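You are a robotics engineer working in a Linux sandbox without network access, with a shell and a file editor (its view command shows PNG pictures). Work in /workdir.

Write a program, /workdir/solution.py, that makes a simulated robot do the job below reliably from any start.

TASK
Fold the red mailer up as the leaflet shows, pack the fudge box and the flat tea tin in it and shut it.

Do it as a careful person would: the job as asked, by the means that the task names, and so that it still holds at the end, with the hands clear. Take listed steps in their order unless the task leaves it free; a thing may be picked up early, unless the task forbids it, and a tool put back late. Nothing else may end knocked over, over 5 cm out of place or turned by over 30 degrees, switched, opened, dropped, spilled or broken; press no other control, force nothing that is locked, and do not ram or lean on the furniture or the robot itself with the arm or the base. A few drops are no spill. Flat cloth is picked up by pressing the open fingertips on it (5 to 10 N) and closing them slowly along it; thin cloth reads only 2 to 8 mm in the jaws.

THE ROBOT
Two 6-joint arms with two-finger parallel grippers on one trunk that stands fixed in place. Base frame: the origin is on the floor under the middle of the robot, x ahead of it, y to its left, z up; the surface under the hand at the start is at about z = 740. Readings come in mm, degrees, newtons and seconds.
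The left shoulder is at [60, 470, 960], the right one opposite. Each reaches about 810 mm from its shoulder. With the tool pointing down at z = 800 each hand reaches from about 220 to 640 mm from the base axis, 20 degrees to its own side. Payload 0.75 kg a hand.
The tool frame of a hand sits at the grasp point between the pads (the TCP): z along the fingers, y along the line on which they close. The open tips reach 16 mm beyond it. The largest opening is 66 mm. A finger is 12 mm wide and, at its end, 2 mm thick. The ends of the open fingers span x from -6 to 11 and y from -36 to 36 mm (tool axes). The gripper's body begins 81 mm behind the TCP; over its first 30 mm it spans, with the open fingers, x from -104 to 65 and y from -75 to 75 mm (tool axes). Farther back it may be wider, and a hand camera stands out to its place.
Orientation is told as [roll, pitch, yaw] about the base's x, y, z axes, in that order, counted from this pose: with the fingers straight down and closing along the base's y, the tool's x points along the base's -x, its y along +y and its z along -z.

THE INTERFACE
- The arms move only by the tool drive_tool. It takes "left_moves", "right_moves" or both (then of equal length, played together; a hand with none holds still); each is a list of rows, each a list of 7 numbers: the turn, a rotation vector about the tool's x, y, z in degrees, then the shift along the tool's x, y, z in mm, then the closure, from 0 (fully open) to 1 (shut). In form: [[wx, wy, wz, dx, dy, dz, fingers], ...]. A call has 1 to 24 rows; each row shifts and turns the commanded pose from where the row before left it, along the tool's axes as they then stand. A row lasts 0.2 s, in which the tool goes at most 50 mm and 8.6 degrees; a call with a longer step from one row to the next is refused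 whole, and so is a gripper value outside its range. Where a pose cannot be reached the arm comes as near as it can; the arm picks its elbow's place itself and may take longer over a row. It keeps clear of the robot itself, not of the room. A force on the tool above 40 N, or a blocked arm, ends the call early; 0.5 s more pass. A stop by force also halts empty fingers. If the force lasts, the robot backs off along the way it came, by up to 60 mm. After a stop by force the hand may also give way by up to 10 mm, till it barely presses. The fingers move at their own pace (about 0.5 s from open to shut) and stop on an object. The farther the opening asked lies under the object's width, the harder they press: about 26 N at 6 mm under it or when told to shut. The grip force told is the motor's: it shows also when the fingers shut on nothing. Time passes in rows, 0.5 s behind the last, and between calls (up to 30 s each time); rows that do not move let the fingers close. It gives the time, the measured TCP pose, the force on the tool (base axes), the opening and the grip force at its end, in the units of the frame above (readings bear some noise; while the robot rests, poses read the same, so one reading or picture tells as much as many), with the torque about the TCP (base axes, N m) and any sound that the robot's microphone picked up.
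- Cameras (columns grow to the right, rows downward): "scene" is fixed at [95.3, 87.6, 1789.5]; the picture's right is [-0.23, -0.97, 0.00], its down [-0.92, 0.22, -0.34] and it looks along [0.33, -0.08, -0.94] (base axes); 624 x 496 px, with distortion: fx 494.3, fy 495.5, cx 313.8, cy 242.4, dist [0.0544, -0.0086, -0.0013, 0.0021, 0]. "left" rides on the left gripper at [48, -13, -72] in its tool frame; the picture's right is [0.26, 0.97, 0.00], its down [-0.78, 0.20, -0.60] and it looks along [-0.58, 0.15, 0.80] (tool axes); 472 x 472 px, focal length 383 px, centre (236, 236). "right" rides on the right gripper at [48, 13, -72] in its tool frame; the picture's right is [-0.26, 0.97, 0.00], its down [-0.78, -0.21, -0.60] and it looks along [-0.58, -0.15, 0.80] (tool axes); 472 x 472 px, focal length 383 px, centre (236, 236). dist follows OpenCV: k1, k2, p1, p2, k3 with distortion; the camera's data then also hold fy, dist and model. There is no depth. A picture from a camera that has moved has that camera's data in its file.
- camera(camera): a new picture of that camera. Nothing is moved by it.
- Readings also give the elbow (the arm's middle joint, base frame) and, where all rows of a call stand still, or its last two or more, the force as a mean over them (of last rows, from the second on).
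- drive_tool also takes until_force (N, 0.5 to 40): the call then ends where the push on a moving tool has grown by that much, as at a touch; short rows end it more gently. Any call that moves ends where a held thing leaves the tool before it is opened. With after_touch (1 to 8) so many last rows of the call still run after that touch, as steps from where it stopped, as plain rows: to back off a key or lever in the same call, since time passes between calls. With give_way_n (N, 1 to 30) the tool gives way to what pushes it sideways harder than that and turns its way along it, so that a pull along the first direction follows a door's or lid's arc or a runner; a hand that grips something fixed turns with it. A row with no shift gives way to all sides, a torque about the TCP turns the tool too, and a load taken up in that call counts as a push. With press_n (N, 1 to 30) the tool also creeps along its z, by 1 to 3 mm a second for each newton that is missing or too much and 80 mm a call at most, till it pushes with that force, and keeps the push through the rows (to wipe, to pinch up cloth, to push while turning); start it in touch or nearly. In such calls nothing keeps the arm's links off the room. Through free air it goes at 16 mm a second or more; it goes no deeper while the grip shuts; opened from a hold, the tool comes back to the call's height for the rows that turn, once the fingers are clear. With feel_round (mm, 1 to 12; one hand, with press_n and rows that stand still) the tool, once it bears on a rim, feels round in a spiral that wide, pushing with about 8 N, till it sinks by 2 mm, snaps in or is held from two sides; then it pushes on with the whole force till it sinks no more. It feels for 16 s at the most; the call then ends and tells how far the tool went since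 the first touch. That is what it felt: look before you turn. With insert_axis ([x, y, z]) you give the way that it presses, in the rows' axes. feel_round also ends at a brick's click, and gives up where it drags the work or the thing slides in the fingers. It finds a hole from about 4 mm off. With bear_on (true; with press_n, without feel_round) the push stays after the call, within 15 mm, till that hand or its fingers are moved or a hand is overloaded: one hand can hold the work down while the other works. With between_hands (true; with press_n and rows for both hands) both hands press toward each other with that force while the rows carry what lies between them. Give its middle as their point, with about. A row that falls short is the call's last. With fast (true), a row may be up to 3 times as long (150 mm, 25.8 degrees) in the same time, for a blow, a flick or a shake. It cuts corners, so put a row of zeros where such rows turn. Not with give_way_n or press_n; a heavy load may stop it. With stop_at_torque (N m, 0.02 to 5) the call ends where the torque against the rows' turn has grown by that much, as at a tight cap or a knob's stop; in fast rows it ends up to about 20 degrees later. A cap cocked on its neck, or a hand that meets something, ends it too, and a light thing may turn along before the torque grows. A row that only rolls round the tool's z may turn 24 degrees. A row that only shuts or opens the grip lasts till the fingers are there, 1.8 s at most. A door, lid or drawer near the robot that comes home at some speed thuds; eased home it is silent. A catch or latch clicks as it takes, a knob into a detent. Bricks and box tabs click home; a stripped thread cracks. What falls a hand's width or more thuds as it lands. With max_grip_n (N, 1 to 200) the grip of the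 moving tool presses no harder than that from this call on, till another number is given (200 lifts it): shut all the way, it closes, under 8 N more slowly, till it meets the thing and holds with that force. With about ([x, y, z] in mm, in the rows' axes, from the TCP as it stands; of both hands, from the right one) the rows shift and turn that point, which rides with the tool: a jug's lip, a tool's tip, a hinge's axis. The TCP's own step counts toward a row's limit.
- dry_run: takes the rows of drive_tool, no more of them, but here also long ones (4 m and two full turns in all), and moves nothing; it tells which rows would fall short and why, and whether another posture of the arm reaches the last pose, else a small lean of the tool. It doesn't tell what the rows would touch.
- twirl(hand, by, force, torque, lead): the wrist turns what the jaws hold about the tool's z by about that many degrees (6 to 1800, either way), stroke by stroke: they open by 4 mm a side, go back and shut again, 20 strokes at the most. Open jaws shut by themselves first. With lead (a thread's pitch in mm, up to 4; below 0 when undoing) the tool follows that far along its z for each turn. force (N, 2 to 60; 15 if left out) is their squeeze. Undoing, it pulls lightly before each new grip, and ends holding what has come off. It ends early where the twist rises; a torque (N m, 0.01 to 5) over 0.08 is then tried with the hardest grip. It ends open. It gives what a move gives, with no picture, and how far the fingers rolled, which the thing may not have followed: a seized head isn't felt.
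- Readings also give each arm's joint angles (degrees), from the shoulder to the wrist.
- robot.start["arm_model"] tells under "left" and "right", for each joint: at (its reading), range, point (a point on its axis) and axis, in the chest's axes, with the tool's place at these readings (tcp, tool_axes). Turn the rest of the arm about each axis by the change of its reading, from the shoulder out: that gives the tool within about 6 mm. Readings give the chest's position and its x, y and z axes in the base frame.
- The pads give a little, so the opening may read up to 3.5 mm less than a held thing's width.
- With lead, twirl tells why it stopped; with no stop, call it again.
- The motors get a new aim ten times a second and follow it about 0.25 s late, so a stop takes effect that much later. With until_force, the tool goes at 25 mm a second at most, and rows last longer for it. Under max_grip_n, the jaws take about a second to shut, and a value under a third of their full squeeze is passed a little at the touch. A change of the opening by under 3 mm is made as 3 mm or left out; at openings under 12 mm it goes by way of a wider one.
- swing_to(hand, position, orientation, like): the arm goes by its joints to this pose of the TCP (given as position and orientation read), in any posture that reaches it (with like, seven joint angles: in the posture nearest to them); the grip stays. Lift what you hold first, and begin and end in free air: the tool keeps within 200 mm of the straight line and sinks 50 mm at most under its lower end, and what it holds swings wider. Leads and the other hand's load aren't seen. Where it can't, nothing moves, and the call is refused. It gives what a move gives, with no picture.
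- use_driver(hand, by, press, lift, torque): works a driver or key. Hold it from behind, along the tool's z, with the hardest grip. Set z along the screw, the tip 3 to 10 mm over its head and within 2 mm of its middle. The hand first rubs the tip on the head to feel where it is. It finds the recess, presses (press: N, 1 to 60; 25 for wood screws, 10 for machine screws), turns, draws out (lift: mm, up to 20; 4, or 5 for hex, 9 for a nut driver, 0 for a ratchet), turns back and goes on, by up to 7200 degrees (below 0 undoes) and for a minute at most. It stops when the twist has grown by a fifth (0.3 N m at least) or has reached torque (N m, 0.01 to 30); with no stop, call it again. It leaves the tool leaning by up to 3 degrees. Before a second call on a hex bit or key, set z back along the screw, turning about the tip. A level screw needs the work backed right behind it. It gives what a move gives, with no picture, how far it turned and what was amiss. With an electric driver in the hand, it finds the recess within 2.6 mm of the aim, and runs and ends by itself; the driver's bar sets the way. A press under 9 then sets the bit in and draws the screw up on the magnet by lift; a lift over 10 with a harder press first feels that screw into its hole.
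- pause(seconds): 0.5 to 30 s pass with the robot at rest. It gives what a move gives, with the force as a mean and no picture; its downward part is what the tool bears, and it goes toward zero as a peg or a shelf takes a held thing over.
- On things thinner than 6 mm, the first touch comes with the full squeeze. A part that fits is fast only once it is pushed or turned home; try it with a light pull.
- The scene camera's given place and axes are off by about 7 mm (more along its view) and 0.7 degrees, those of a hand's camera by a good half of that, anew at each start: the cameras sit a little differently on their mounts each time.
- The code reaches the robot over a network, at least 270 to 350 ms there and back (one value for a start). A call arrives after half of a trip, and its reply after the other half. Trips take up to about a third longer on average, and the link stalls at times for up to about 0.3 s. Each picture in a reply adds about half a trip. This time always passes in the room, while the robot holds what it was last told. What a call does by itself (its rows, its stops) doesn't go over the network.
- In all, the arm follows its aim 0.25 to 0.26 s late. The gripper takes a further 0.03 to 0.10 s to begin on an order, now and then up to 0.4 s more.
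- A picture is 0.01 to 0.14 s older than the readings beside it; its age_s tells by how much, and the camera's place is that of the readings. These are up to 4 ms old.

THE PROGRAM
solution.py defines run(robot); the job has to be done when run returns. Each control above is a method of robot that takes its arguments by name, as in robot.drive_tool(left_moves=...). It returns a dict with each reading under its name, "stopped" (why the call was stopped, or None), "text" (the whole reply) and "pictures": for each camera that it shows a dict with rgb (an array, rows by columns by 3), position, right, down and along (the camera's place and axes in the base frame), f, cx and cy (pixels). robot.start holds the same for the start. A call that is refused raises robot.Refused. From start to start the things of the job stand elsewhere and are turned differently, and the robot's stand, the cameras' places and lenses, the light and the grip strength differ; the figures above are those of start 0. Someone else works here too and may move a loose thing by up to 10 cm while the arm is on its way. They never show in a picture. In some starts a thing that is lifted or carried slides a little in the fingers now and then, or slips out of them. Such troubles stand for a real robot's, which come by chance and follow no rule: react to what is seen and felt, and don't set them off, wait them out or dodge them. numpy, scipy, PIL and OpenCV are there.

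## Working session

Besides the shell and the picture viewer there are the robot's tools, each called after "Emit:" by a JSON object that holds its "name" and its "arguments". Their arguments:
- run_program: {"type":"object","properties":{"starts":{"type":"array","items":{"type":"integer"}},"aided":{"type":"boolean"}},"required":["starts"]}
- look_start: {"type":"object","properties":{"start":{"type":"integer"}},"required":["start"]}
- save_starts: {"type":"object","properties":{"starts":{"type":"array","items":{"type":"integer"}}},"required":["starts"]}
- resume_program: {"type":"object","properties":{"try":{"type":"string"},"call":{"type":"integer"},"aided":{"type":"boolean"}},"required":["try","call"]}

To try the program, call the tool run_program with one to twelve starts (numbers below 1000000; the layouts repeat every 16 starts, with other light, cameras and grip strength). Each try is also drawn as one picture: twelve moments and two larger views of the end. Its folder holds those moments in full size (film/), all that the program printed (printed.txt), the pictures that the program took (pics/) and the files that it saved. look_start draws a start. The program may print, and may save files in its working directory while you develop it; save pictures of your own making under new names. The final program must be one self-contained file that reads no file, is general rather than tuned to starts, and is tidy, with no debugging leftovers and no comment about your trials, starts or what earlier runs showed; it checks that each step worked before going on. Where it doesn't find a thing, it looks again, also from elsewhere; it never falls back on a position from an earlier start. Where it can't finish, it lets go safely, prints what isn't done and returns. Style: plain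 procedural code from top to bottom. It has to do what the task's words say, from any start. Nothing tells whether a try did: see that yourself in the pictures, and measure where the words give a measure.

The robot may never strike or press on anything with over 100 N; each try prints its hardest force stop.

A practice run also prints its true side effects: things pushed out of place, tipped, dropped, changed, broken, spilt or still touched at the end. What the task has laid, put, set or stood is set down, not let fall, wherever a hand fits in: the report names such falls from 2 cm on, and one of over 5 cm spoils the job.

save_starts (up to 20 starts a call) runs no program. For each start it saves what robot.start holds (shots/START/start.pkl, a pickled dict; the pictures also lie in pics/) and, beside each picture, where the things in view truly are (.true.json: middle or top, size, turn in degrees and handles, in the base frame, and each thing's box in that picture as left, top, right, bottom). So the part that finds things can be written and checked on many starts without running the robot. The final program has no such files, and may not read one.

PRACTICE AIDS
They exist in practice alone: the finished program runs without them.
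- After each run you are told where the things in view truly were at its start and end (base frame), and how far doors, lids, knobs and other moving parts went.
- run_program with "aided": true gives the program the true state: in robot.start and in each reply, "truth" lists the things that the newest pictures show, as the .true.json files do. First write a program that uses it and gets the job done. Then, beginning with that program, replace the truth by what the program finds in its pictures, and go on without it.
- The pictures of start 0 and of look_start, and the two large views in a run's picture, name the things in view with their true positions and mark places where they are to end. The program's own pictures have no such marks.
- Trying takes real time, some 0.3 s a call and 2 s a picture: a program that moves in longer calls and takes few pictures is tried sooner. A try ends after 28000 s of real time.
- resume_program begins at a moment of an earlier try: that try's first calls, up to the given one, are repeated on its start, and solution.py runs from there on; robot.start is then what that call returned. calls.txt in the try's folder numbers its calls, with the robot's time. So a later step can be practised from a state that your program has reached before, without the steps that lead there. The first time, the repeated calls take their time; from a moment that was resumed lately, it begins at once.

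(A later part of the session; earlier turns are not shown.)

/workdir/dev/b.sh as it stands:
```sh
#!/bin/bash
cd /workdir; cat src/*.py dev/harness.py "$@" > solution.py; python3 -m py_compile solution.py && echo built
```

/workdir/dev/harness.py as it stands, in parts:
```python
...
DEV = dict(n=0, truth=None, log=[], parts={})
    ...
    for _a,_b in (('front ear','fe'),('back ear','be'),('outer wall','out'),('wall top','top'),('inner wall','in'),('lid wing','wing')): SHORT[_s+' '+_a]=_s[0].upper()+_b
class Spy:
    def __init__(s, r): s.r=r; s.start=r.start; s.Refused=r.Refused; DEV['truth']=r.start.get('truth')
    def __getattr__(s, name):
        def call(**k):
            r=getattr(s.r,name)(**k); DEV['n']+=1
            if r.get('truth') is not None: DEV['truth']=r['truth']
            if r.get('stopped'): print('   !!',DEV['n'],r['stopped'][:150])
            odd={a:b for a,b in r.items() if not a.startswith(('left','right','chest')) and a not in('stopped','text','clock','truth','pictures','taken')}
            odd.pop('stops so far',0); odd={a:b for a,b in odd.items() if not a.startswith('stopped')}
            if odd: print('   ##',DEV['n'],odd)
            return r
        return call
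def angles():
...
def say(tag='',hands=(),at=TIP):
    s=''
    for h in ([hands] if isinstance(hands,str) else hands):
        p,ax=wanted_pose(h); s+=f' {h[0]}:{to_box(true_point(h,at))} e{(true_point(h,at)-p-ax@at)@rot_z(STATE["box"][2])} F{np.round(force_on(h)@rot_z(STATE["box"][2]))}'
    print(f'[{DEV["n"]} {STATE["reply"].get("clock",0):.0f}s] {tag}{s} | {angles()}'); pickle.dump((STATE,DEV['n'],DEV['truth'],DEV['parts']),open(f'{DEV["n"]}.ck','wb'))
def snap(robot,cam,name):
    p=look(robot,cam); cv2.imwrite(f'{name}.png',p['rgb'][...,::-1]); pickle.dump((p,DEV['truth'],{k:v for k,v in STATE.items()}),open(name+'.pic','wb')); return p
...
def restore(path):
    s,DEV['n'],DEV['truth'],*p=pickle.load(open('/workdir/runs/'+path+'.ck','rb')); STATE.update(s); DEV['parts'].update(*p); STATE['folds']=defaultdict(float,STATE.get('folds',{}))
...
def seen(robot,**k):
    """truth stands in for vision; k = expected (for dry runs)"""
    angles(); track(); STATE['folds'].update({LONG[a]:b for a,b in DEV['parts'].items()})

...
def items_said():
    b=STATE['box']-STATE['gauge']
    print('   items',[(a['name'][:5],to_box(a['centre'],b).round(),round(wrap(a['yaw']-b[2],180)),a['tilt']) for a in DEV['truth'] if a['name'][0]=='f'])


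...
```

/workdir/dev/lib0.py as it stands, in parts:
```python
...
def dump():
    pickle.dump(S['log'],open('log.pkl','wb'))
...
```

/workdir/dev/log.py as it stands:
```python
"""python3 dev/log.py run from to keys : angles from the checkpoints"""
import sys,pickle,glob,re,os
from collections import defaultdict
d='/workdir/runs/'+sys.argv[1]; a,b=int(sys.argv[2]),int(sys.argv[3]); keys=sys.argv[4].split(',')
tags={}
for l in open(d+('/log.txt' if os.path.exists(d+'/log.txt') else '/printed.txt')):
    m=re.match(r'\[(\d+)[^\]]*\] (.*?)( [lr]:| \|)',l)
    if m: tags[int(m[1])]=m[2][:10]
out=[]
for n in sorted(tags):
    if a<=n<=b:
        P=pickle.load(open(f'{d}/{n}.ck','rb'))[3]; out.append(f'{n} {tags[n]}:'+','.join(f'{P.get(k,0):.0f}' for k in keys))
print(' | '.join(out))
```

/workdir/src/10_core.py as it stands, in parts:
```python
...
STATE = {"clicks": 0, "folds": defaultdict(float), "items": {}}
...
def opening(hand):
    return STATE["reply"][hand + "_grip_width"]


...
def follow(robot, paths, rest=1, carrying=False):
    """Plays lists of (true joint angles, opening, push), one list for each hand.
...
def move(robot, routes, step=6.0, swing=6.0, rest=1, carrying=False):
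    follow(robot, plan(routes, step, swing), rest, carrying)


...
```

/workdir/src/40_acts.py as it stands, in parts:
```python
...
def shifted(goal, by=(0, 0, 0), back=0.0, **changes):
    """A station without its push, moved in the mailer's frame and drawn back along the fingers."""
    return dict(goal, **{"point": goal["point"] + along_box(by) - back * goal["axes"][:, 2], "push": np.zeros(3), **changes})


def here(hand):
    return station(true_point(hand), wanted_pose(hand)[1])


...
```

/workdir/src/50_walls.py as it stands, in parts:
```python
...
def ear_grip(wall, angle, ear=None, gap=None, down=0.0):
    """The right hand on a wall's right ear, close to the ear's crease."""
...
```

```bash
cd /workdir; cat src/20_blank.py; cat dev/dryfull.py dev/dry.py
```

```text
# ---------------------------------------------------------------- pictures

def camera_axes(picture):
    u, _, v = np.linalg.svd(np.column_stack([picture["right"], picture["down"], picture["along"]]))
    return u @ v


def look(robot, name):
    """A new picture, with the camera's place and axes as calibrated."""
    picture = dict(robot.camera(camera=name)["pictures"][name], name=name)
    if name == "scene":
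        picture["place"], picture["axes"] = STATE.get("scene", (picture["position"], camera_axes(picture)))
    else:
        p, axes = true_pose(name)
        picture.update(place=p + axes @ STATE[name]["lens"], axes=axes @ STATE[name]["view"], joints=read_joints(name))
    return picture


def project(picture, points):
    d = (np.asarray(points, float) - picture["place"]) @ picture["axes"]
    depth = np.maximum(d[..., 2], 1.0)
    x, y = d[..., 0] / depth, d[..., 1] / depth
    if "dist" in picture:
        k1, k2, p1, p2, k3 = picture["dist"]
        r = x * x + y * y
        gain = 1 + r * (k1 + r * (k2 + r * k3))
        x, y = x * gain + 2 * p1 * x * y + p2 * (r + 2 * x * x), y * gain + p1 * (r + 2 * y * y) + 2 * p2 * x * y
    return np.stack([picture["cx"] + picture["f"] * x, picture["cy"] + picture.get("fy", picture["f"]) * y], -1)


def sight_lines(picture, pixels):
    """Directions to pixels, in the camera's own axes."""
    if not len(pixels):
        return np.zeros((0, 3))
    matrix = np.array([[picture["f"], 0, picture["cx"]], [0, picture.get("fy", picture["f"]), picture["cy"]], [0, 0, 1]])
    xy = cv2.undistortPoints(np.array(pixels, float).reshape(-1, 1, 2), matrix, np.array(picture.get("dist", np.zeros(5))))
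    return np.c_[xy[:, 0], np.ones(len(xy))]


def on_level(place, axes, lines, height):
    """Where lines of sight meet a level plane, and how far away that is."""
    w = lines @ axes.T
    reach = (height - place[2]) / np.minimum(w[:, 2], -0.05)
    return place + reach[:, None] * w, reach


def sample(image, pixels):
    return map_coordinates(image, [pixels[..., 1], pixels[..., 0]], order=1, mode="nearest")


def redness(rgb):
    """How red each pixel is, whatever the light, and how bright."""
    a = gaussian_filter(rgb.astype(np.float32), (0.7, 0.7, 0))
    return (a[..., 0] - a[..., 1]) / (a.sum(-1) + 30), a.mean(-1)


def mask_edge(mask, shortest, step):
    """Pixels on the border of a mask, with their outward normals."""
    contours, _ = cv2.findContours(mask, cv2.RETR_LIST, cv2.CHAIN_APPROX_NONE)
    points = np.vstack([c[:, 0] for c in contours if len(c) > shortest] + [np.zeros((0, 2))])[::step]
    points = points[np.all((points > 6) & (points < np.array(mask.shape[::-1]) - 7), axis=1)]
    down, right = np.gradient(gaussian_filter(mask.astype(np.float32), 2))
    normals = -np.c_[sample(right, points), sample(down, points)]
    return points, normals / (np.linalg.norm(normals, axis=1)[:, None] + 1e-9)


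def sharpen(image, points, normals):
    """Moves edge pixels to where the image falls most steeply along their normals."""
    t = np.arange(-3, 3.01, 0.25)
    fall = np.maximum(-np.diff(sample(image, points[:, None] + t[:, None] * normals[:, None]), axis=1), 0) ** 2
    return points + normals * ((fall * (t[1:] - 0.125)).sum(1) / (fall.sum(1) + 1e-9))[:, None]


def red_edge(picture, step=3):
    """Lines of sight to where red card borders on the table."""
    rgb = picture["rgb"]
    red, bright = redness(rgb)
    mask = cv2.morphologyEx((red > 0.2).astype(np.uint8), cv2.MORPH_OPEN, np.ones((3, 3)))
    points, normals = mask_edge(mask, 25, step)
    outside = points + (4 if picture["name"] == "scene" else 8) * normals
    good = (sample(bright, outside) > 0.75 * sample(bright, points - 4 * normals)) & (sample(red, outside) < 0.17)
    excess = gaussian_filter(rgb[..., 0].astype(np.float32) - rgb[..., 1], 0.7)
    return sight_lines(picture, sharpen(excess, points[good], normals[good]))


# ---------------------------------------------------------------- the flat blank
# The mailer's own frame has its origin under the middle of the base, x along
# the base's long side and y towards the lid.

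CARD = 3.0
HALF_OUTLINE = np.array(
    [(10 * sin(a), -109.8 + 10 * cos(a)) for a in range(0, 91, 18)]
    + [(85, -109.8), (85, -107.5), (108, -105.9), (131.8, -91.8), (131.8, -56), (129, -54.5), (86, -54.5), (86, -53),
       (146.5, -53), (146.5, -48.5), (153, -48.5), (208.7, -45.6), (208.7, 45.6), (153, 48.5), (146.5, 48.5),
       (146.5, 53), (86, 53), (86, 54.5), (129, 54.5), (131.8, 56), (131.8, 91.8), (108, 105.9), (85, 107.5),
       (85, 109.8), (77.3, 109.8), (77.3, 112), (90, 115.3), (100.8, 122.3), (112.6, 134.4), (125.6, 153.8),
       (125.6, 185.3), (77.3, 202.3), (77.3, 209), (72.2, 209)]
    + [(51.2 + 21 * cos(a), 240 + 21 * sin(a)) for a in range(0, 91, 18)])
OUTLINE = np.vstack([HALF_OUTLINE, HALF_OUTLINE[::-1] * [-1, 1]])


def distance_map():
    """Signed distance from the blank's outline, in quarter millimetre cells."""
    inside = np.zeros((480 * 4, 560 * 4), np.uint8)
    slots = [np.array([(79, -11), (83.8, -11), (83.8, 11), (79, 11)]) * [s, 1] for s in (1, -1)]
    for polygon, value in ((OUTLINE, 1), (slots[0], 0), (slots[1], 0)):
        cv2.fillPoly(inside, [np.round((polygon + [280, 170]) * 64).astype(np.int32)], value, shift=4)
    return (cv2.distanceTransform(1 - inside, cv2.DIST_L2, 0) - cv2.distanceTransform(inside, cv2.DIST_L2, 0)) / 4


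OUTLINE_DISTANCE = distance_map()


def to_room(points, box=None):
    x, y, yaw = STATE["box"] if box is None else box
    return np.asarray(points, float) @ rot_z(yaw).T + [x, y, TABLE]


def to_box(points, box=None):
    x, y, yaw = STATE["box"] if box is None else box
    return (np.asarray(points, float) - [x, y, TABLE]) @ rot_z(yaw)


def outline_misfit(box, place, axes, lines):
    """How far edge points lie off the flat blank's outline, in about pixels."""
    points, reach = on_level(place, axes, lines, TABLE + CARD)
    return sample(OUTLINE_DISTANCE, (to_box(points, box)[:, :2] + [280, 170]) * 4) * 380 / reach


def table_view(picture, height, cell):
    """The picture laid onto a level plane, with the places of its cells; rows run along y, columns along x."""
    x, y = np.meshgrid(np.arange(-150, 950, cell), np.arange(-700, 700, cell))
    pixels = project(picture, np.stack([x, y, np.full(x.shape, height)], -1)).astype(np.float32)
    return cv2.remap(np.ascontiguousarray(picture["rgb"]), pixels[..., 0], pixels[..., 1], cv2.INTER_LINEAR), x, y


def find_blank(picture):
    """Place and turn of the flat blank in a scene picture, or None."""
    view, x, y = table_view(picture, TABLE + CARD, 4.0)
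    red, _ = redness(view)
    wood = (view[..., 0].astype(float) > 1.25 * view[..., 2] + 8) & (red < 0.17)
    evidence = ((red > 0.2) * 1.0 - wood).astype(np.float32)
    best = (0.0, None)
    for yaw in range(-180, 180, 4):
        shape = np.zeros((141, 141), np.float32)
        cv2.fillPoly(shape, [np.round((OUTLINE @ rot_z(yaw)[:2, :2].T / 4 + 70) * 16).astype(np.int32)], 1, shift=4)
        _, score, _, (column, row) = cv2.minMaxLoc(cv2.matchTemplate(evidence, shape, cv2.TM_CCORR))
        if score / shape.sum() > best[0]:
            best = score / shape.sum(), np.array([x[0, column + 70], y[row + 70, 0], yaw], float)
    if best[0] < 0.45:
        return None
    lines = red_edge(picture, 1)
    return fit(lambda box: outline_misfit(box, picture["place"], picture["axes"], lines), best[1], [20, 20, 10], [2, 0.4])


# ---------------------------------------------------------------- calibration

HAND_CORNERS = np.array([[3, 36, 16], [3, -36, 16], [0, 75, -81], [0, -75, -81], [0, 59, -50], [0, -59, -50],
                         [-104, 25, -85], [-104, -25, -85], [65, 0, -85]])


def finger_edge(pictures):
    """Pixels on the border of the hand's own open fingers, which stay put in all of its pictures."""
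    image = gaussian_filter(np.percentile([p["rgb"][..., 0] for p in pictures], 80, axis=0).astype(np.float32), 0.7)
    mask = cv2.morphologyEx((image < 0.55 * np.median(image[60:300, 150:320])).astype(np.uint8), cv2.MORPH_OPEN,
                            np.ones((3, 3)))
    points, normals = mask_edge(mask, 300, 3)
    near_tips = points[:, 1] < 330
    return sharpen(-image, points[near_tips], normals[near_tips])


def finger_misfit(picture, lens, view, pixels):
    misfit = np.full(len(pixels), 1e3)
    for s in (1, -1):
        corners = np.array([[26, 55.5 * s, -44], [8.1, 34.1 * s, 16], [8.1, 33.1 * s, 16], [-2.1, 33.1 * s, 16],
                            [-20, 38 * s, -44]])
        seen = project(dict(picture, place=lens, axes=view), corners)
        for a, b in zip(seen, seen[1:]):
            off = pixels - a - np.clip((pixels - a) @ (b - a) / ((b - a) @ (b - a)), 0, 1)[:, None] * (b - a)
            signed = np.linalg.norm(off, axis=1) * np.sign(s * (off @ [(b - a)[1], -(b - a)[0]]))
            misfit = np.where(np.abs(signed) < np.abs(misfit), signed, misfit)
    return misfit


def in_free_air(hand, line, floor):
    """Whether a hand stays above `floor`, off the robot's platform and short of the leaflet along a joint path."""
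    for q in line:
        p, axes = forward(hand, q)
        corners = p + HAND_CORNERS @ axes.T
        if corners[:, 2].min() < floor or corners[:, 0].max() > 570 or np.any((corners[:, 0] < 215) & (corners[:, 2] < 870)):
            return False
    return True


def calibration_postures(hand, count):
    """Postures, as unlike each other as can be, from which a hand's camera sees much of the blank."""
    dice, postures = np.random.default_rng(0), []
    for _ in range(4000):
        target = to_room([dice.uniform(-90, 90), dice.uniform(-30, 130), 0])
        out, lean = unit((target - shoulder(hand)) * [1, 1, 0]), dice.uniform(0, 55)
        axes = frame(rot_z(dice.uniform(-70, 70)) @ out * sin(lean) - cos(lean) * UP, rot_z(dice.uniform(-100, 100)) @ -out)
        gaze = axes @ STATE[hand]["view"] @ unit([0, -0.2, 1])
        q = inverse(hand, target - gaze * dice.uniform(250, 380) - axes @ STATE[hand]["lens"], axes)
        if gaze[2] < -0.78 and within_limits(q, 8) and q[4] > 15 and abs(q[3]) < 80 and q[2] > 40 and in_free_air(hand, [q], 820):
            postures.append(q)
    chosen, scale = postures[:1], np.array([10, 12, 15, 25, 15, 60])
    while len(chosen) < count:
        chosen.append(max(postures, key=lambda q: min(np.linalg.norm((q - c) / scale) for c in chosen)))
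    order = [STATE[hand]["want"]]
    while chosen:
        chosen.sort(key=lambda q: -np.abs(q - order[-1]).max())
        q = chosen.pop()
        if in_free_air(hand, joint_line(hand, order[-1], q), 790):
            order.append(q)
    return order[1:]


def fit_calibration(scene, views, box):
    """Joint offsets, camera mounts and the blank's place that make all pictures agree; and the misfit left."""
    edges = {hand: [red_edge(p, 8) for p in views[hand]] for hand in SIDE}
    fingers = {hand: finger_edge(views[hand]) for hand in SIDE}
    scene_lines = red_edge(scene, 2)
    scene_lines = scene_lines[np.abs(outline_misfit(box, scene["place"], scene["axes"], scene_lines)) < 3]
    spread = np.r_[np.tile([0.7, 0.4, 0.4, 3, 2, 3, 6, 6, 6, 0.4, 0.4, 0.4], 2), 7, 7, 12, 0.8, 0.8, 0.8, 50, 50, 10]

    def unpack(x):
        arms = {hand: dict(offset=v[:6], lens=STATE[hand]["lens"] + v[6:9], view=turn(v[9:]) @ STATE[hand]["view"])
                for hand, v in zip(SIDE, x[:24].reshape(2, 12))}
        return arms, (scene["place"] + x[24:27], turn(x[27:30]) @ scene["axes"]), box + x[30:]

    def misfits(x):
        arms, camera, blank = unpack(x)
        parts = [2 * outline_misfit(blank, *camera, scene_lines)]
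        for hand, arm in arms.items():
            parts.append(finger_misfit(views[hand][0], arm["lens"], arm["view"], fingers[hand]))
            for picture, lines in zip(views[hand], edges[hand]):
                p, axes = forward(hand, picture["joints"] + arm["offset"])
                parts.append(outline_misfit(blank, p + axes @ arm["lens"], axes @ arm["view"], lines))
        return parts

    x = fit(lambda x: np.concatenate(misfits(x)), np.zeros(len(spread)), spread, [15, 6, 2, 0.7], 6)
    return unpack(x), [np.median(np.abs(part)) for part in misfits(x) if len(part) > 15]


def locate_blank(robot):
    for _ in range(3):
        scene = look(robot, "scene")
        box = find_blank(scene)
        if box is not None:
            STATE["box"] = box
            return scene
    raise Failed("the flat mailer is not to be seen")


def calibrate(robot):
    """Uses the flat blank as a target to find where the joints and cameras truly are."""
    for _ in range(4):
        scene, views = locate_blank(robot), {hand: [] for hand in SIDE}
        box = STATE["box"]
        for hand in SIDE:
            for q in calibration_postures(hand, 7):
                swing_joints(robot, {hand: [q]}, gap=66.0)
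                views[hand].append(look(robot, hand))
            swing_joints(robot, {hand: [PARKED]})
        locate_blank(robot)
        if np.abs(wrap(STATE["box"] - box)).max() < 1:
            (arms, camera, box), misfit = fit_calibration(scene, views, box)
            if np.percentile(misfit, 80) < 1.3:
                STATE.update(scene=camera, box=box)
                for hand in SIDE:
                    STATE[hand].update(arms[hand], want=STATE[hand]["want"] + arms[hand]["offset"])
                return
    raise Failed("the hands' pictures of the flat mailer do not agree with each other")
"""python3 dev/dryfull.py layout [upto] [dx dy dyaw]: whole job against an ideal robot"""
import sys,json
ARG=sys.argv[1:]; sys.argv=[sys.argv[0],'/dev/null']
exec(open('/workdir/dev/dry.py').read().replace("main(Fake()); say('end')",""))
PLAT=(180,833)
LOW=[]
_rc=row_check
def row_check(qs,moving):
    _rc(qs,moving)
    for h in moving:
        A=np.vstack(list(hand_cloud(h,*qs[h]).values())); A=A[A[:,2]<TABLE+30]
        if len(A) and DEV.get('low'): LOW.append(A)
def sync():
    r=STATE['reply']=dict(STATE['reply'],stopped=None)
    for h in SIDE:
        q=STATE[h]['want']-STATE[h]['offset']; p,ax=forward(h,q)
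        r[h+'_position']=p; r[h+'_orientation']=Rotation.from_matrix(ax@TOOL_DOWN).as_euler('xyz',degrees=True); r[h+'_joint angles']=np.insert(q,2,0); r[h+'_grip_width']=max(STATE[h]['gap'],2.)
def holds(hand,name): return STATE[hand]['gap']==0 and DEV.get('item')
def locate_item(robot,cam,name): DEV['item']=1
def survey(*a): STATE['clicks']+=1
is_packed=take_arms=calibrate=nop
_s=say
_sh=shove
def shove(robot,goal):
    spots=max(({'left': a, 'right': b} for a in PRESS_SPOTS for b in PRESS_SPOTS), key=lambda pair: shove_merit(pair, goal)); print('  shove',goal,spots['left'][:2],spots['right'][:2],round(shove_merit(spots,goal))); _sh(robot,goal)
def say(tag='',hands=(),at=None):
    if tag.startswith('DONE') or any(d<(3 if '.f~' not in k else 4) for k,d in WORST.items()):
        print(f'{tag[:34]:12s}',' '.join(f'{k}:{d-(10 if ".f~" in k else 0):.0f}' for k,d in WORST.items() if d<(3 if '.f~' not in k else 4)))
    WORST.clear()
    if tag.startswith('DONE moving the flat'): DEV['low']=1
    if tag.startswith('DONE rolling the left'): DEV['low']=0
    pass
    if len(ARG)>1 and ARG[1] in tag: raise SystemExit
def see_to(robot,what,step,*d):
    step(robot,*d); say('DONE '+what)
restore('009_start13/cal'); STATE['folds']=defaultdict(float)
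T=json.load(open(f'/workdir/shots/{ARG[0]}/pics/000_scene.true.json')); T=T if isinstance(T,list) else T['things']
L={0:(405,-6,131,398,407,391,-290),2:(398,-40,-17,325,394,418,-250),9:(385,-31,-52,361,351,343,-423),11:(398,80,-146,460,338,528,-287)}
for c in ('left','right','scene'):
    T=json.load(open(f'/workdir/shots/{ARG[0]}/pics/000_{c}.true.json')); T=T if isinstance(T,list) else T['things']
    for a in T:
        if a['name']=='red mailer': STATE['box']=np.array([*a['centre'][:2],a['yaw']],float)
        if a['name'] in SIZES: STATE['items'][a['name']]=np.array([*a['centre'][:2],a['yaw']],float)
if len(ARG)>2:
    off=np.array(ARG[2:5],float); BLANK_PLACE+=off*[.55,.6,1]; TRAY_PLACE+=off
print('layout',ARG[0],STATE['box'],STATE['items'])
for h in SIDE: STATE[h]['want']=PARKED.copy(); STATE[h]['gap']=66.
sync()
try: fold_and_pack(Fake())
except Failed as e: print("FAILED",e,traceback.format_exc()[-700:],STATE["left"]["want"],STATE["right"]["want"])
if LOW: np.save('/tmp/low.npy',np.vstack(LOW))
"""python3 dev/dry.py exp.py : runs main() against an ideal robot and reports clearances"""
import sys
exec(open('/workdir/dev/geo.py').read()); exec(open('/workdir/dev/harness.py').read())
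exec(open(sys.argv[1]).read())
_pc={}
def clouds():
    k=(tuple(sorted(STATE.get('folds',{}).items())),tuple(STATE['box']))
    if k not in _pc: _pc[k]=panel_cloud(STATE.get('folds',{}))
    return _pc[k]
WORST={}
def note(k,d):
    WORST[k]=min(WORST.get(k,1e9),d)
def row_check(qs,moving):
    cl={h:hand_cloud(h,q,g) for h,(q,g) in qs.items()}
    for h in moving:
        q,gap=qs[h]; p,ax=forward(h,q); A=np.vstack(list(cl[h].values()))
        for k,v in cl[h].items(): note(f'{h[0]}.{k[0] if k[0]=="f" else k}~table',v[:,2].min()-TABLE+(11 if k[0]=='f' else 0))
        note(f'{h[0]}~plat',np.maximum(A[:,0]-PLAT[0],A[:,2]-PLAT[1]).min()); note(f'{h[0]}~leaflet',(600+0.2*(A[:,2]-TABLE)-A[:,0]).min())
        note(f'{h[0]}~lim',min((q-LIMITS[:,0]).min(),(LIMITS[:,1]-q).min())+3); note(f'{h[0]}~sing',abs(q[4])-3); note(f'{h[0]}~reach',q[2]-25)
        for n,C in clouds().items():
            if C[:,2].max()<TABLE+4: continue
            L=(C-p)@ax
            for k,V in hand_parts(h,gap).items():
                E=surf(V)[1]; note(f'{h[0]}.{k[0] if k[0]=="f" else k}~{n}',(L@E[:,:3].T+E[:,3]).max(1).min()-1.5+(10 if k[0]=='f' else 0))
    if np.linalg.norm(forward('left',qs['left'][0])[0]-forward('right',qs['right'][0])[0])<400:
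        note('hands',cKDTree(np.vstack(list(cl['left'].values()))).query(np.vstack(list(cl['right'].values())))[0].min()-10)
def sync():
    r=STATE['reply']=dict(STATE['reply'],stopped=None)
    for h in SIDE:
        q=STATE[h]['want']-STATE[h]['offset']; p,ax=forward(h,q)
        r[h+'_position']=p; r[h+'_orientation']=Rotation.from_matrix(ax@TOOL_DOWN).as_euler('xyz',degrees=True); r[h+'_joint angles']=np.insert(q,2,0); r[h+'_grip_width']=max(STATE[h]['gap'],2.)
def follow(robot,paths,rest=1,*a,**o):
    n=max(len(p) for p in paths.values()); DEV['n']+=n
    for i in range(n):
        for h,p in paths.items(): q,g,f=p[min(i,len(p)-1)]; STATE[h].update(want=q,gap=g,push=f)
        if i%2==0 or i==n-1: row_check({h:(STATE[h]['want'],STATE[h]['gap']) for h in SIDE},paths)
    sync(); return True
def swing_to(robot,hand,q):
    follow(robot,{hand:[(x,STATE[hand]['gap'],np.zeros(3)) for x in joint_line(hand,STATE[hand]['want'],q)]}); WORST.pop(hand[0]+'~sing',0)
def say(tag='',hands=(),at=None):
    print(f'{tag:12s}',' '.join(f'{k}:{d-(10 if ".f~" in k else 0):.0f}' for k,d in WORST.items() if d<8),*[STATE[h]['want'].round() for h in ([hands] if isinstance(hands,str) else hands)] if '-q' in sys.argv else []); WORST.clear()
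def nop(*a,**k): return True
track0=track; track=snap=checkpoint=look=settle=limit_grip=nop
def seen(robot,**k):
    if not DEV.get('once'): DEV['once']=1; STATE['folds'].update({LONG[a]:b for a,b in DEV['parts'].items()}); track0()
    STATE['folds'].update({a.replace('_',' '):b for a,b in k.items()})
class Fake:
    def __getattr__(s,n): return lambda **k: STATE['reply']
main(Fake()); say('end')
```

```bash
cd /workdir; cut -c1-230 runs/021_start13/printed.txt | tail -32; python3 dev/log.py 050_start0 120 300 F,B,Rfe,Rbe,Lfe,Lbe
```

```text
[51] around r:[ 95.9 -94.1  10.6] e[ 4.7 -0.6  2.5] F[ 18. -11.  22.] | Rfe=47 box 332 -3 741 yaw -79 tilt 0
[52] grip r:[ 90.1 -93.8   9. ] e[-1.1 -0.3  0.9] F[ 5. -5. 10.] | Rfe=46 box 332 -3 741 yaw -79 tilt 0
[53] 60 r:[ 94.2 -76.6  35.6] e[ 1.1 -7.4 -4.2] F[ 1. -3. -1.] | F=47 Rfe=31 box 331 -4 741 yaw -79 tilt 0
[55] 90 r:[ 96.7 -53.1  41.8] e[ 2.7 -1.6 -1.7] F[ 0. -1. -0.] | F=86 Rfe=15 box 355 -15 742 yaw -93 tilt 0
[56] 125 r:[ 96.9 -30.2  34.7] e[ 3.2 -0.9 -2.5] F[ 3. -4.  7.] | F=124 box 358 -9 741 yaw -93 tilt 0
[57] 157.0 r:[ 92.1 -17.1  29.7] e[-0.5 -2.4  7.3] F[ 4. -7. 16.] | F=140 Lfe=-7 Rfe=-16 box 365 -2 741 yaw -94 tilt 0
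[58] press r:[ 92.1 -16.1  28.9] e[-0.5 -1.4  6.6] F[ 4. -7. 20.] | F=141 Lfe=-11 Rfe=-15 box 365 -2 741 yaw -95 tilt 0
[59] press r:[ 92.1 -15.9  28.8] e[-0.5 -1.2  6.4] F[ 3. -5. 22.] | F=142 Lfe=-13 Rfe=-15 box 365 -2 742 yaw -95 tilt 0
[60] press r:[ 92.4 -15.6  28.2] e[-0.2 -0.8  5.9] F[ 3. -4. 26.] | F=143 Lfe=-16 Rfe=-17 box 365 -2 742 yaw -95 tilt 0
[61] press r:[ 92.4 -15.3  28.1] e[-0.2 -0.6  5.8] F[ 3. -3. 28.] | F=144 Lfe=-18 Rfe=-18 box 365 -2 743 yaw -95 tilt 1
[62] press r:[ 92.5 -15.2  28. ] e[-0.1 -0.5  5.7] F[ 4. -4. 31.] | F=144 Lfe=-19 Rfe=-19 box 366 -2 743 yaw -95 tilt 1
[63] back r:[ 94.1 -53.7  46.4] e[ 0.1 -1.   2.9] F[-1.  1.  0.] | F=89 Lfe=-7 Rfe=5 Rout=3 Rtop=6 box 333 2 766 yaw -82 tilt 11
[64] free r:[146.  -53.2  93.3] e[ 1.8 -0.2  1.1] F[-1.  2. -0.] | F=85 Lfe=-7 Rfe=5 box 333 4 742 yaw -82 tilt 0
[66] done front | F=85 Lfe=-7 Rfe=5 box 333 4 742 yaw -82 tilt 0
[69] hold l:[-20.7  -4.6   4.6] e[-0.3 -1.  -0.3] F[ 0.  1. 21.] | F=85 Lfe=-7 Rfe=5 box 334 3 741 yaw -82 tilt 0
[72] edge r:[131.5  64.3   1.7] e[-0.3 -0.7  1.7] F[10. -5.  8.] | F=85 Lfe=-7 Rfe=5 box 334 3 741 yaw -82 tilt 0
[73] top r:[90.4 64.2 40. ] e[ 8.7 -1.1 -8.5] F[ 5. -4.  2.] | F=85 Lfe=-7 Rbe=84 Rfe=5 box 334 3 741 yaw -81 tilt 0
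[74] free r:[59.4 62.8 66.9] e[ 1.8 -0.5 -0.6] F[-1. -0. -2.] | F=85 Lfe=-7 Rbe=42 Rfe=5 box 334 3 741 yaw -81 tilt 0
[79] around r:[95.1 95.8 11.3] e[3.5 2.3 3.8] F[ 3. -3.  3.] | F=85 Lfe=-7 Rbe=42 box 334 3 741 yaw -81 tilt 0
[80] grip r:[90.7 94.2  7.6] e[-1.   0.7  0. ] F[ 3. -2.  3.] | F=85 Lfe=-7 Rbe=43 box 335 3 741 yaw -81 tilt 0
[81] 60 r:[97.5 68.3 33.8] e[ 4.3 -0.9 -6. ] F[ 1.  4. -1.] | B=48 F=85 Lfe=-7 Rbe=27 box 331 1 741 yaw -83 tilt 0
[83] 90 r:[95.3 48.4 40. ] e[ 1.3 -3.1 -3.5] F[ 2. -4.  8.] | B=85 F=84 Rfe=5 box 327 1 741 yaw -81 tilt 0
[84] 125 r:[94.2 27.4 35.9] e[ 0.9 -2.8 -2. ] F[-1.  2.  3.] | B=123 F=84 Rbe=-23 Rfe=5 box 327 1 742 yaw -81 tilt 0
[85] 157.0 r:[94.3 17.5 28.5] e[1.8 2.7 6. ] F[-1.  3.  5.] | B=143 F=84 Rbe=-28 Rfe=5 box 324 -1 742 yaw -78 tilt 0
[86] press r:[93.4 16.1 27.9] e[1.  1.3 5.3] F[-3.  4.  8.] | B=143 F=84 Rbe=-26 Rfe=5 box 319 -1 741 yaw -76 tilt 0
[87] press r:[93.7 15.5 27.5] e[1.3 0.7 5. ] F[-3.  5.  9.] | B=143 F=84 Rbe=-25 Rfe=5 box 318 -2 742 yaw -76 tilt 0
[88] press r:[93.8 15.  27.4] e[1.4 0.2 4.9] F[-3.  5. 12.] | B=144 F=84 Rbe=-26 Rfe=5 box 318 -2 742 yaw -76 tilt 0
[89] press r:[94.1 14.8 27.2] e[ 1.7 -0.   4.7] F[-4.  6. 12.] | B=144 F=84 Rbe=-26 Rfe=5 box 318 -2 742 yaw -76 tilt 1
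[90] press r:[94.2 14.7 26.5] e[ 1.7 -0.1  3.9] F[-5.  7. 16.] | B=145 F=84 Rbe=-26 Rfe=5 box 318 -2 743 yaw -76 tilt 1
[91] back r:[95.4 52.2 41.4] e[ 1.4 -0.5 -2.1] F[ 1. -2.  3.] | B=88 Lfe=-7 Rfe=5 Rout=3 box 331 4 752 yaw -80 tilt 5
[92] free r:[156.   51.7  78.3] e[ 1.3 -0.5 -0.1] F[-0.  3. -2.] | Lbe=-9 Lfe=-7 Rfe=5 box 332 4 741 yaw -80 tilt 0
[94] done back | Lbe=-9 Lfe=-7 Rfe=5 box 332 4 741 yaw -80 tilt 0
128 hold:0,0,0,1,0,0 | 134 edge:0,0,0,1,0,0 | 135 top:0,0,86,1,0,0 | 145 around:0,0,43,1,0,0 | 146 grip 2.0:0,0,42,1,0,0 | 147 60:54,0,27,1,0,0 | 150 over:141,0,-19,1,-10,0 | 151 back:98,0,2,2,-1,0 | 157 resync:98,0,3,1,-1,0 | 161 DONE stand:98,0,3,1,-1,0 | 169 shoved:78,0,3,1,-1,0 | 181 hold:78,0,3,1,-1,0 | 187 edge:78,0,3,1,-1,0 | 188 top:78,0,3,85,-1,0 | 200 around:78,0,3,43,-1,0 | 201 grip 2.0:78,-0,3,43,-1,0 | 202 60:78,51,3,26,-1,0 | 205 over:78,144,3,-30,-1,0 | 206 back:77,97,3,-0,-1,0 | 216 DONE stand:77,97,3,2,-1,-3 | 219 grip:80,74,3,2,-1,-3 | 221 carried:78,73,3,2,-1,-3 | 229 hold:78,73,3,2,-1,-3 | 236 front 158.:67,73,164,2,-1,-3 | 241 back 158.0:67,70,86,163,-1,-2 | 250 DONE foldi:67,70,86,86,-1,-2 | 253 hold:67,68,86,86,-1,-2 | 260 front 158.:75,68,86,86,168,-2 | 265 back 158.0:75,69,86,86,88,162 | 274 DONE foldi:75,69,86,86,88,85 | 277 straight:75,93,86,86,88,88 | 288 hold:90,72,86,86,88,85 | 293 edge:90,72,86,86,88,85 | 294 top:90,72,86,86,88,85 | 295 prised:90,72,86,86,88,85
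```

```bash
cd /workdir; cat > /tmp/p1.py <<'EOF'
import re
s=open('dev/harness.py').read()
old=s[s.index("    print(f'[{DEV[\"n\"]} {STATE"):s.index("def snap(")]
new='''    line=f'[{DEV["n"]} {STATE["reply"].get("clock",0):.0f}s] {tag}{s} | {angles()}'
    open('log.txt','a').write(line+'\\n'); pickle.dump((STATE,DEV['n'],DEV['truth'],DEV['parts']),open(f'{DEV["n"]}.ck','wb'))
    if not DEV.get('quiet'): print(line)
'''
s=s.replace(old,new)
s=s.replace("if r.get('stopped'): print('   !!',DEV['n'],r['stopped'][:150])","if r.get('stopped'): note_('   !!',DEV['n'],r['stopped'][:150])")
s=s.replace("if odd: print('   ##',DEV['n'],odd)","if odd: note_('   ##',DEV['n'],odd)")
s=s.replace("class Spy:","def note_(*a):\n    line=' '.join(map(str,a)); open('log.txt','a').write(line+'\\n')\n    if not DEV.get('quiet'): print(line)\nclass Spy:")
s=s.replace("    print('   items',","    note_('   items',")
open('dev/harness.py','w').write(s)
EOF
python3 /tmp/p1.py; cat dev/full.py; python3 - <<'EOF'
import pickle,glob
for f in sorted(glob.glob('/workdir/runs/050_start0/v*.set'))[6:22]:
    d=pickle.load(open(f,'rb')); print(f[-8:],d['tag'],len(d['pics']),{k:round(v) for k,v in d['fresh'].items() if k in('F','B','Rfe')},len(d['truth']))
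EOF
cat > dev/e51.py <<'EOF'
def bend(robot,wall,start,top,dwell,down=10):
    name=f'right {wall} ear'
    move(robot, {"right": [ear_grip(wall, a, down=np.interp(a, [120, top], [5, down])) for a in np.linspace(start, top, 12)[1:]]}, step=5, rest=3)
    say('over','right')
    if dwell:
        STATE['reply']=robot.pause(seconds=dwell); follow(robot,{'right':[(STATE['right']['want'],0.,STATE['right']['push'])]}); say(f'dwelt {dwell}','right')
    move(robot, {"right": [ear_grip(wall, a, down=4) for a in np.linspace(top, 92, 8)[1:]]}, step=6)
    grip = ear_grip(wall, 85, gap=24.0)
    move(robot, {"right": [grip, shifted(grip, back=70)]}, step=8, rest=2)
    say('free','right')
    robot.pause(seconds=10); follow(robot,{'right':[(STATE['right']['want'],24.,np.zeros(3))]}); say('later')
    seen(robot)
def regrip(robot,wall):
    folds=STATE['folds']; name=f'right {wall} ear'
    grip = ear_grip(wall, folds[wall], folds[name], 24.0)
    move(robot, {"right": [shifted(grip, back=55),grip]}, step=8)
    move(robot, {"right": [dict(grip, gap=0.0)]}, step=2, rest=3)
    say(f"grip {opening('right')}", "right")
    return folds[wall]
def main(robot):
    restore('050_start0/146'); wall='front'
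    move(robot, {"right": [ear_grip(wall, a, down=a / 12) for a in np.linspace(0, 60, 11)[1:]]}, step=5)
    move(robot, {"left": [shifted(here("left"), by) for by in ([0, 0, 0], [0, 0, 10], [-25, 0, 80], [-170, 0, 130])]}, step=20)
    bend(robot,wall,60,150,0)
    for dwell in (0,5,10,25):
        bend(robot,wall,regrip(robot,wall),150,dwell)
EOF
dev/b.sh dev/e51.py
```

```text
def main(robot):
    DEV['terse']=1
    fold_and_pack(robot)
v076.set survey 3 {'F': 0, 'Rfe': 0} 16
v083.set survey 1 {'F': 0, 'B': 0} 16
v092.set survey 3 {'F': 0} 16
v099.set survey 1 {'Rfe': 0, 'B': 0} 16
v108.set survey 3 {'Rfe': 0} 16
v115.set survey 1 {'Rfe': 0, 'B': 0} 16
v124.set survey 3 {'Rfe': 0, 'B': 0} 16
v130.set survey 2 {'F': 0, 'B': 0, 'Rfe': 0} 16
v141.set survey 2 {'F': 0, 'B': 0, 'Rfe': 43} 16
v161.set survey 3 {'Rfe': 3} 16
v168.set survey 1 {'Rfe': 3, 'B': 0, 'F': 78} 16
v177.set survey 3 {'Rfe': 3, 'B': 0} 16
v183.set survey 2 {'F': 78, 'B': 0, 'Rfe': 3} 16
v194.set survey 2 {'F': 78, 'B': 0, 'Rfe': 3} 16
v216.set survey 3 {'Rfe': 3} 16
v226.set survey 3 {'Rfe': 3} 16
built
```

Emit:
{"name": "resume_program", "arguments": {"try": "050_start0", "call": 146, "aided": true}}

```text
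start 0: the program ran to its end; ended at 590 s after 44 calls; force stops 0; side effects: none; picture: runs/051_start0/film.png
truly, at the start (base frame, mm): red mailer middle [405.0, -6.0, 741.0], turned 131.0 degrees; fudge box middle [398.0, 407.0, 748.0], turned -116.0 degrees; red mailer inside top [402.0, -9.0, 743.0], turned 131.0 degrees; flat tea tin middle [391.0, -290.0, 748.0], turned 57.0 degrees; red mailer back wall middle [344.0, -59.0, 741.0], turned to -0.0 degrees (shut 90.0, open 0.0); red mailer lid middle [285.0, -110.0, 741.0], turned to -0.0 degrees (shut 90.0, open 0.0); red mailer left back ear middle [416.0, -139.0, 741.0], turned to 0.0 degrees (shut 90.0, open 0.0); red mailer left lid wing middle [348.0, -185.0, 741.0], turned to 0.0 degrees (shut 90.0, open 0.0); red mailer tuck flap middle [228.0, -159.0, 741.0], turned to -0.0 degrees (shut 90.0, open 0.0); red mailer right lid wing middle [220.0, -36.0, 741.0], turned to 0.0 degrees (shut 90.0, open 0.0); red mailer right back ear middle [275.0, 24.0, 741.0], turned to 0.0 degrees (shut 90.0, open 0.0); red mailer left outer wall middle [482.0, -95.0, 741.0], turned to -0.0 degrees (shut 90.0, open 0.0); red mailer left wall top middle [503.0, -119.0, 741.0], turned to -0.0 degrees (shut 90.0, open 0.0); red mailer right outer wall middle [328.0, 83.0, 741.0], turned to -0.0 degrees (shut 90.0, open 0.0); red mailer front wall middle [466.0, 47.0, 741.0], turned to 0.0 degrees (shut 90.0, open 0.0); red mailer left inner wall middle [524.0, -143.0, 741.0], turned to -0.0 degrees (shut 90.0, open 0.0)
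truly, at the end (base frame, mm): red mailer middle [348.0, -12.0, 742.0], turned -96.0 degrees; fudge box middle [398.0, 407.0, 748.0], turned -116.0 degrees; red mailer inside top [352.0, -12.0, 743.0], turned -96.0 degrees; flat tea tin middle [385.0, -390.0, 748.0], turned 43.0 degrees; red mailer right front ear middle [285.0, -113.0, 769.0], turned to 2.2 degrees (shut 90.0, open 0.0); red mailer right wall top middle [332.0, -161.0, 742.0], turned to 0.9 degrees (shut 90.0, open 0.0); red mailer right inner wall middle [328.0, -192.0, 743.0], turned to 0.3 degrees (shut 90.0, open 0.0); red mailer right outer wall middle [335.0, -129.0, 742.0], turned to 0.8 degrees (shut 90.0, open 0.0); red mailer left front ear middle [303.0, 101.0, 769.0], turned to -12.8 degrees (shut 90.0, open 0.0); red mailer right back ear middle [415.0, -127.0, 742.0], turned to 1.3 degrees (shut 90.0, open 0.0); red mailer front wall middle [296.0, -6.0, 770.0], turned to 87.1 degrees (shut 90.0, open 0.0); red mailer left inner wall middle [368.0, 168.0, 742.0], turned to 0.1 degrees (shut 90.0, open 0.0); red mailer left wall top middle [365.0, 137.0, 742.0], turned to 0.3 degrees (shut 90.0, open 0.0); red mailer left outer wall middle [361.0, 105.0, 742.0], turned to -0.2 degrees (shut 90.0, open 0.0); red mailer back wall middle [429.0, -21.0, 742.0], turned to 0.1 degrees (shut 90.0, open 0.0); red mailer right lid wing middle [496.0, -127.0, 742.0], turned to 1.1 degrees (shut 90.0, open 0.0)
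truly, parts that move: red mailer back wall turns from 90 (shut) to 0 (open) degrees: -0 at the start, -0.3 to 0.4 on the way, 0.1 at the end; red mailer lid turns from 90 (shut) to 0 (open) degrees: -0 at the start, -0 to 0.1 on the way, -0 at the end; red mailer left back ear turns from 90 (shut) to 0 (open) degrees: 0 at the start, 0 to 0.7 on the way, 0.6 at the end; red mailer left lid wing turns from 90 (shut) to 0 (open) degrees: 0 at the start, 0 to 0.5 on the way, 0.5 at the end; red mailer tuck flap turns from 90 (shut) to 0 (open) degrees: -0 at the start, -0 to 0.5 on the way, 0.5 at the end; red mailer right lid wing turns from 90 (shut) to 0 (open) degrees: 0 at the start, 0 to 1.4 on the way, 1.1 at the end; red mailer right back ear turns from 90 (shut) to 0 (open) degrees: 0 at the start, 0 to 1.7 on the way, 1.3 at the end; red mailer left outer wall turns from 90 (shut) to 0 (open) degrees: -0 at the start, -0.2 to 0.1 on the way, -0.2 at the end
[150 397s] over r:[ 95.9 -22.2  29.2] e[ 1.3 -4.4  2.1] F[ 4. -6. 21.] | F=140 Lfe=-7 Rfe=-14 box 365 4 741 yaw -96 tilt 0
[152 405s] free r:[149.1 -56.4  92.4] e[ 1.9 -1.6  1.2] F[-1.  2. -2.] | F=78 Rfe=5 box 338 7 742 yaw -83 tilt 0
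[154 417s] later | F=78 Rfe=5 box 338 7 742 yaw -83 tilt 0
[156 422s] grip 2.0 r:[ 97.2 -61.1  40.5] e[ 1.2 -1.6 -2.3] F[ 1. -1.  2.] | F=77 Rfe=6 box 338 7 742 yaw -83 tilt 0
[158 430s] over r:[ 95.7 -24.1  29. ] e[ 1.  -6.3  1.9] F[ 4. -7. 20.] | F=142 Lfe=-13 Rfe=-20 box 348 7 742 yaw -89 tilt 0
[160 437s] free r:[149.3 -56.7  92.3] e[ 2.1 -1.9  1.1] F[-1.  2. -2.] | F=83 Rfe=4 box 343 2 742 yaw -88 tilt 0
[162 449s] later | F=83 Rfe=4 box 343 2 742 yaw -88 tilt 0
[164 454s] grip 2.0 r:[ 98.8 -57.2  40.7] e[ 2.8 -1.2 -2.5] F[ 2. -2.  1.] | F=82 Rfe=5 box 343 2 742 yaw -89 tilt 0
[166 462s] over r:[ 96.7 -23.8  29.3] e[ 2.  -6.   2.2] F[ 4. -7. 20.] | F=142 Lfe=-13 Rfe=-20 box 352 2 742 yaw -93 tilt 0
[168 469s] dwelt 5 r:[ 96.2 -23.1  28.6] e[ 1.6 -5.3  1.5] F[ 2. -6. 19.] | F=145 Lfe=-22 Rfe=-23 box 353 2 742 yaw -93 tilt 0
[170 476s] free r:[151.  -55.6  91.7] e[ 3.8 -0.8  0.6] F[-2.  2. -2.] | F=86 Lfe=-9 box 344 -2 742 yaw -91 tilt 0
[172 488s] later | F=86 Lfe=-9 box 344 -2 742 yaw -91 tilt 0
[174 494s] grip 2.0 r:[ 98.5 -54.   41. ] e[ 2.5 -0.  -2.4] F[ 1. -1.  2.] | F=86 Lfe=-9 box 344 -2 742 yaw -91 tilt 0
[175 500s] over r:[ 97.4 -23.9  29.1] e[ 2.7 -6.1  2. ] F[ 6. -8. 21.] | F=143 Lfe=-14 Rfe=-21 box 351 -5 741 yaw -96 tilt 0
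[177 512s] dwelt 10 r:[ 96.8 -23.1  28.2] e[ 2.2 -5.3  1.1] F[ 3. -5. 19.] | F=145 Lfe=-25 Rfe=-24 box 352 -5 742 yaw -96 tilt 0
[179 520s] free r:[150.3 -56.1  91.4] e[ 3.2 -1.3  0.2] F[-2.  2. -2.] | F=87 Lfe=-11 box 346 -7 742 yaw -93 tilt 0
[181 532s] later | F=87 Lfe=-11 box 346 -7 742 yaw -93 tilt 0
[183 537s] grip 2.0 r:[ 99.1 -54.   41.5] e[ 3.1 -0.4 -2. ] F[ 2. -1.  2.] | F=87 Lfe=-11 box 346 -7 741 yaw -93 tilt 0
[184 543s] over r:[ 96.5 -23.5  29.2] e[ 1.9 -5.7  2.1] F[ 6. -7. 21.] | F=143 Lfe=-16 Rfe=-22 box 354 -9 741 yaw -98 tilt 0
[186 570s] dwelt 25 r:[ 96.  -22.4  28.5] e[ 1.4 -4.6  1.4] F[ 3. -5. 20.] | F=146 Lfe=-27 Rfe=-25 box 355 -8 742 yaw -99 tilt 0
[188 578s] free r:[149.3 -55.6  92. ] e[ 2.1 -0.8  0.8] F[-2.  2. -2.] | F=87 Lfe=-13 Rfe=2 box 348 -12 742 yaw -96 tilt 0
[190 590s] later | F=87 Lfe=-13 Rfe=2 box 348 -12 742 yaw -96 tilt 0
```

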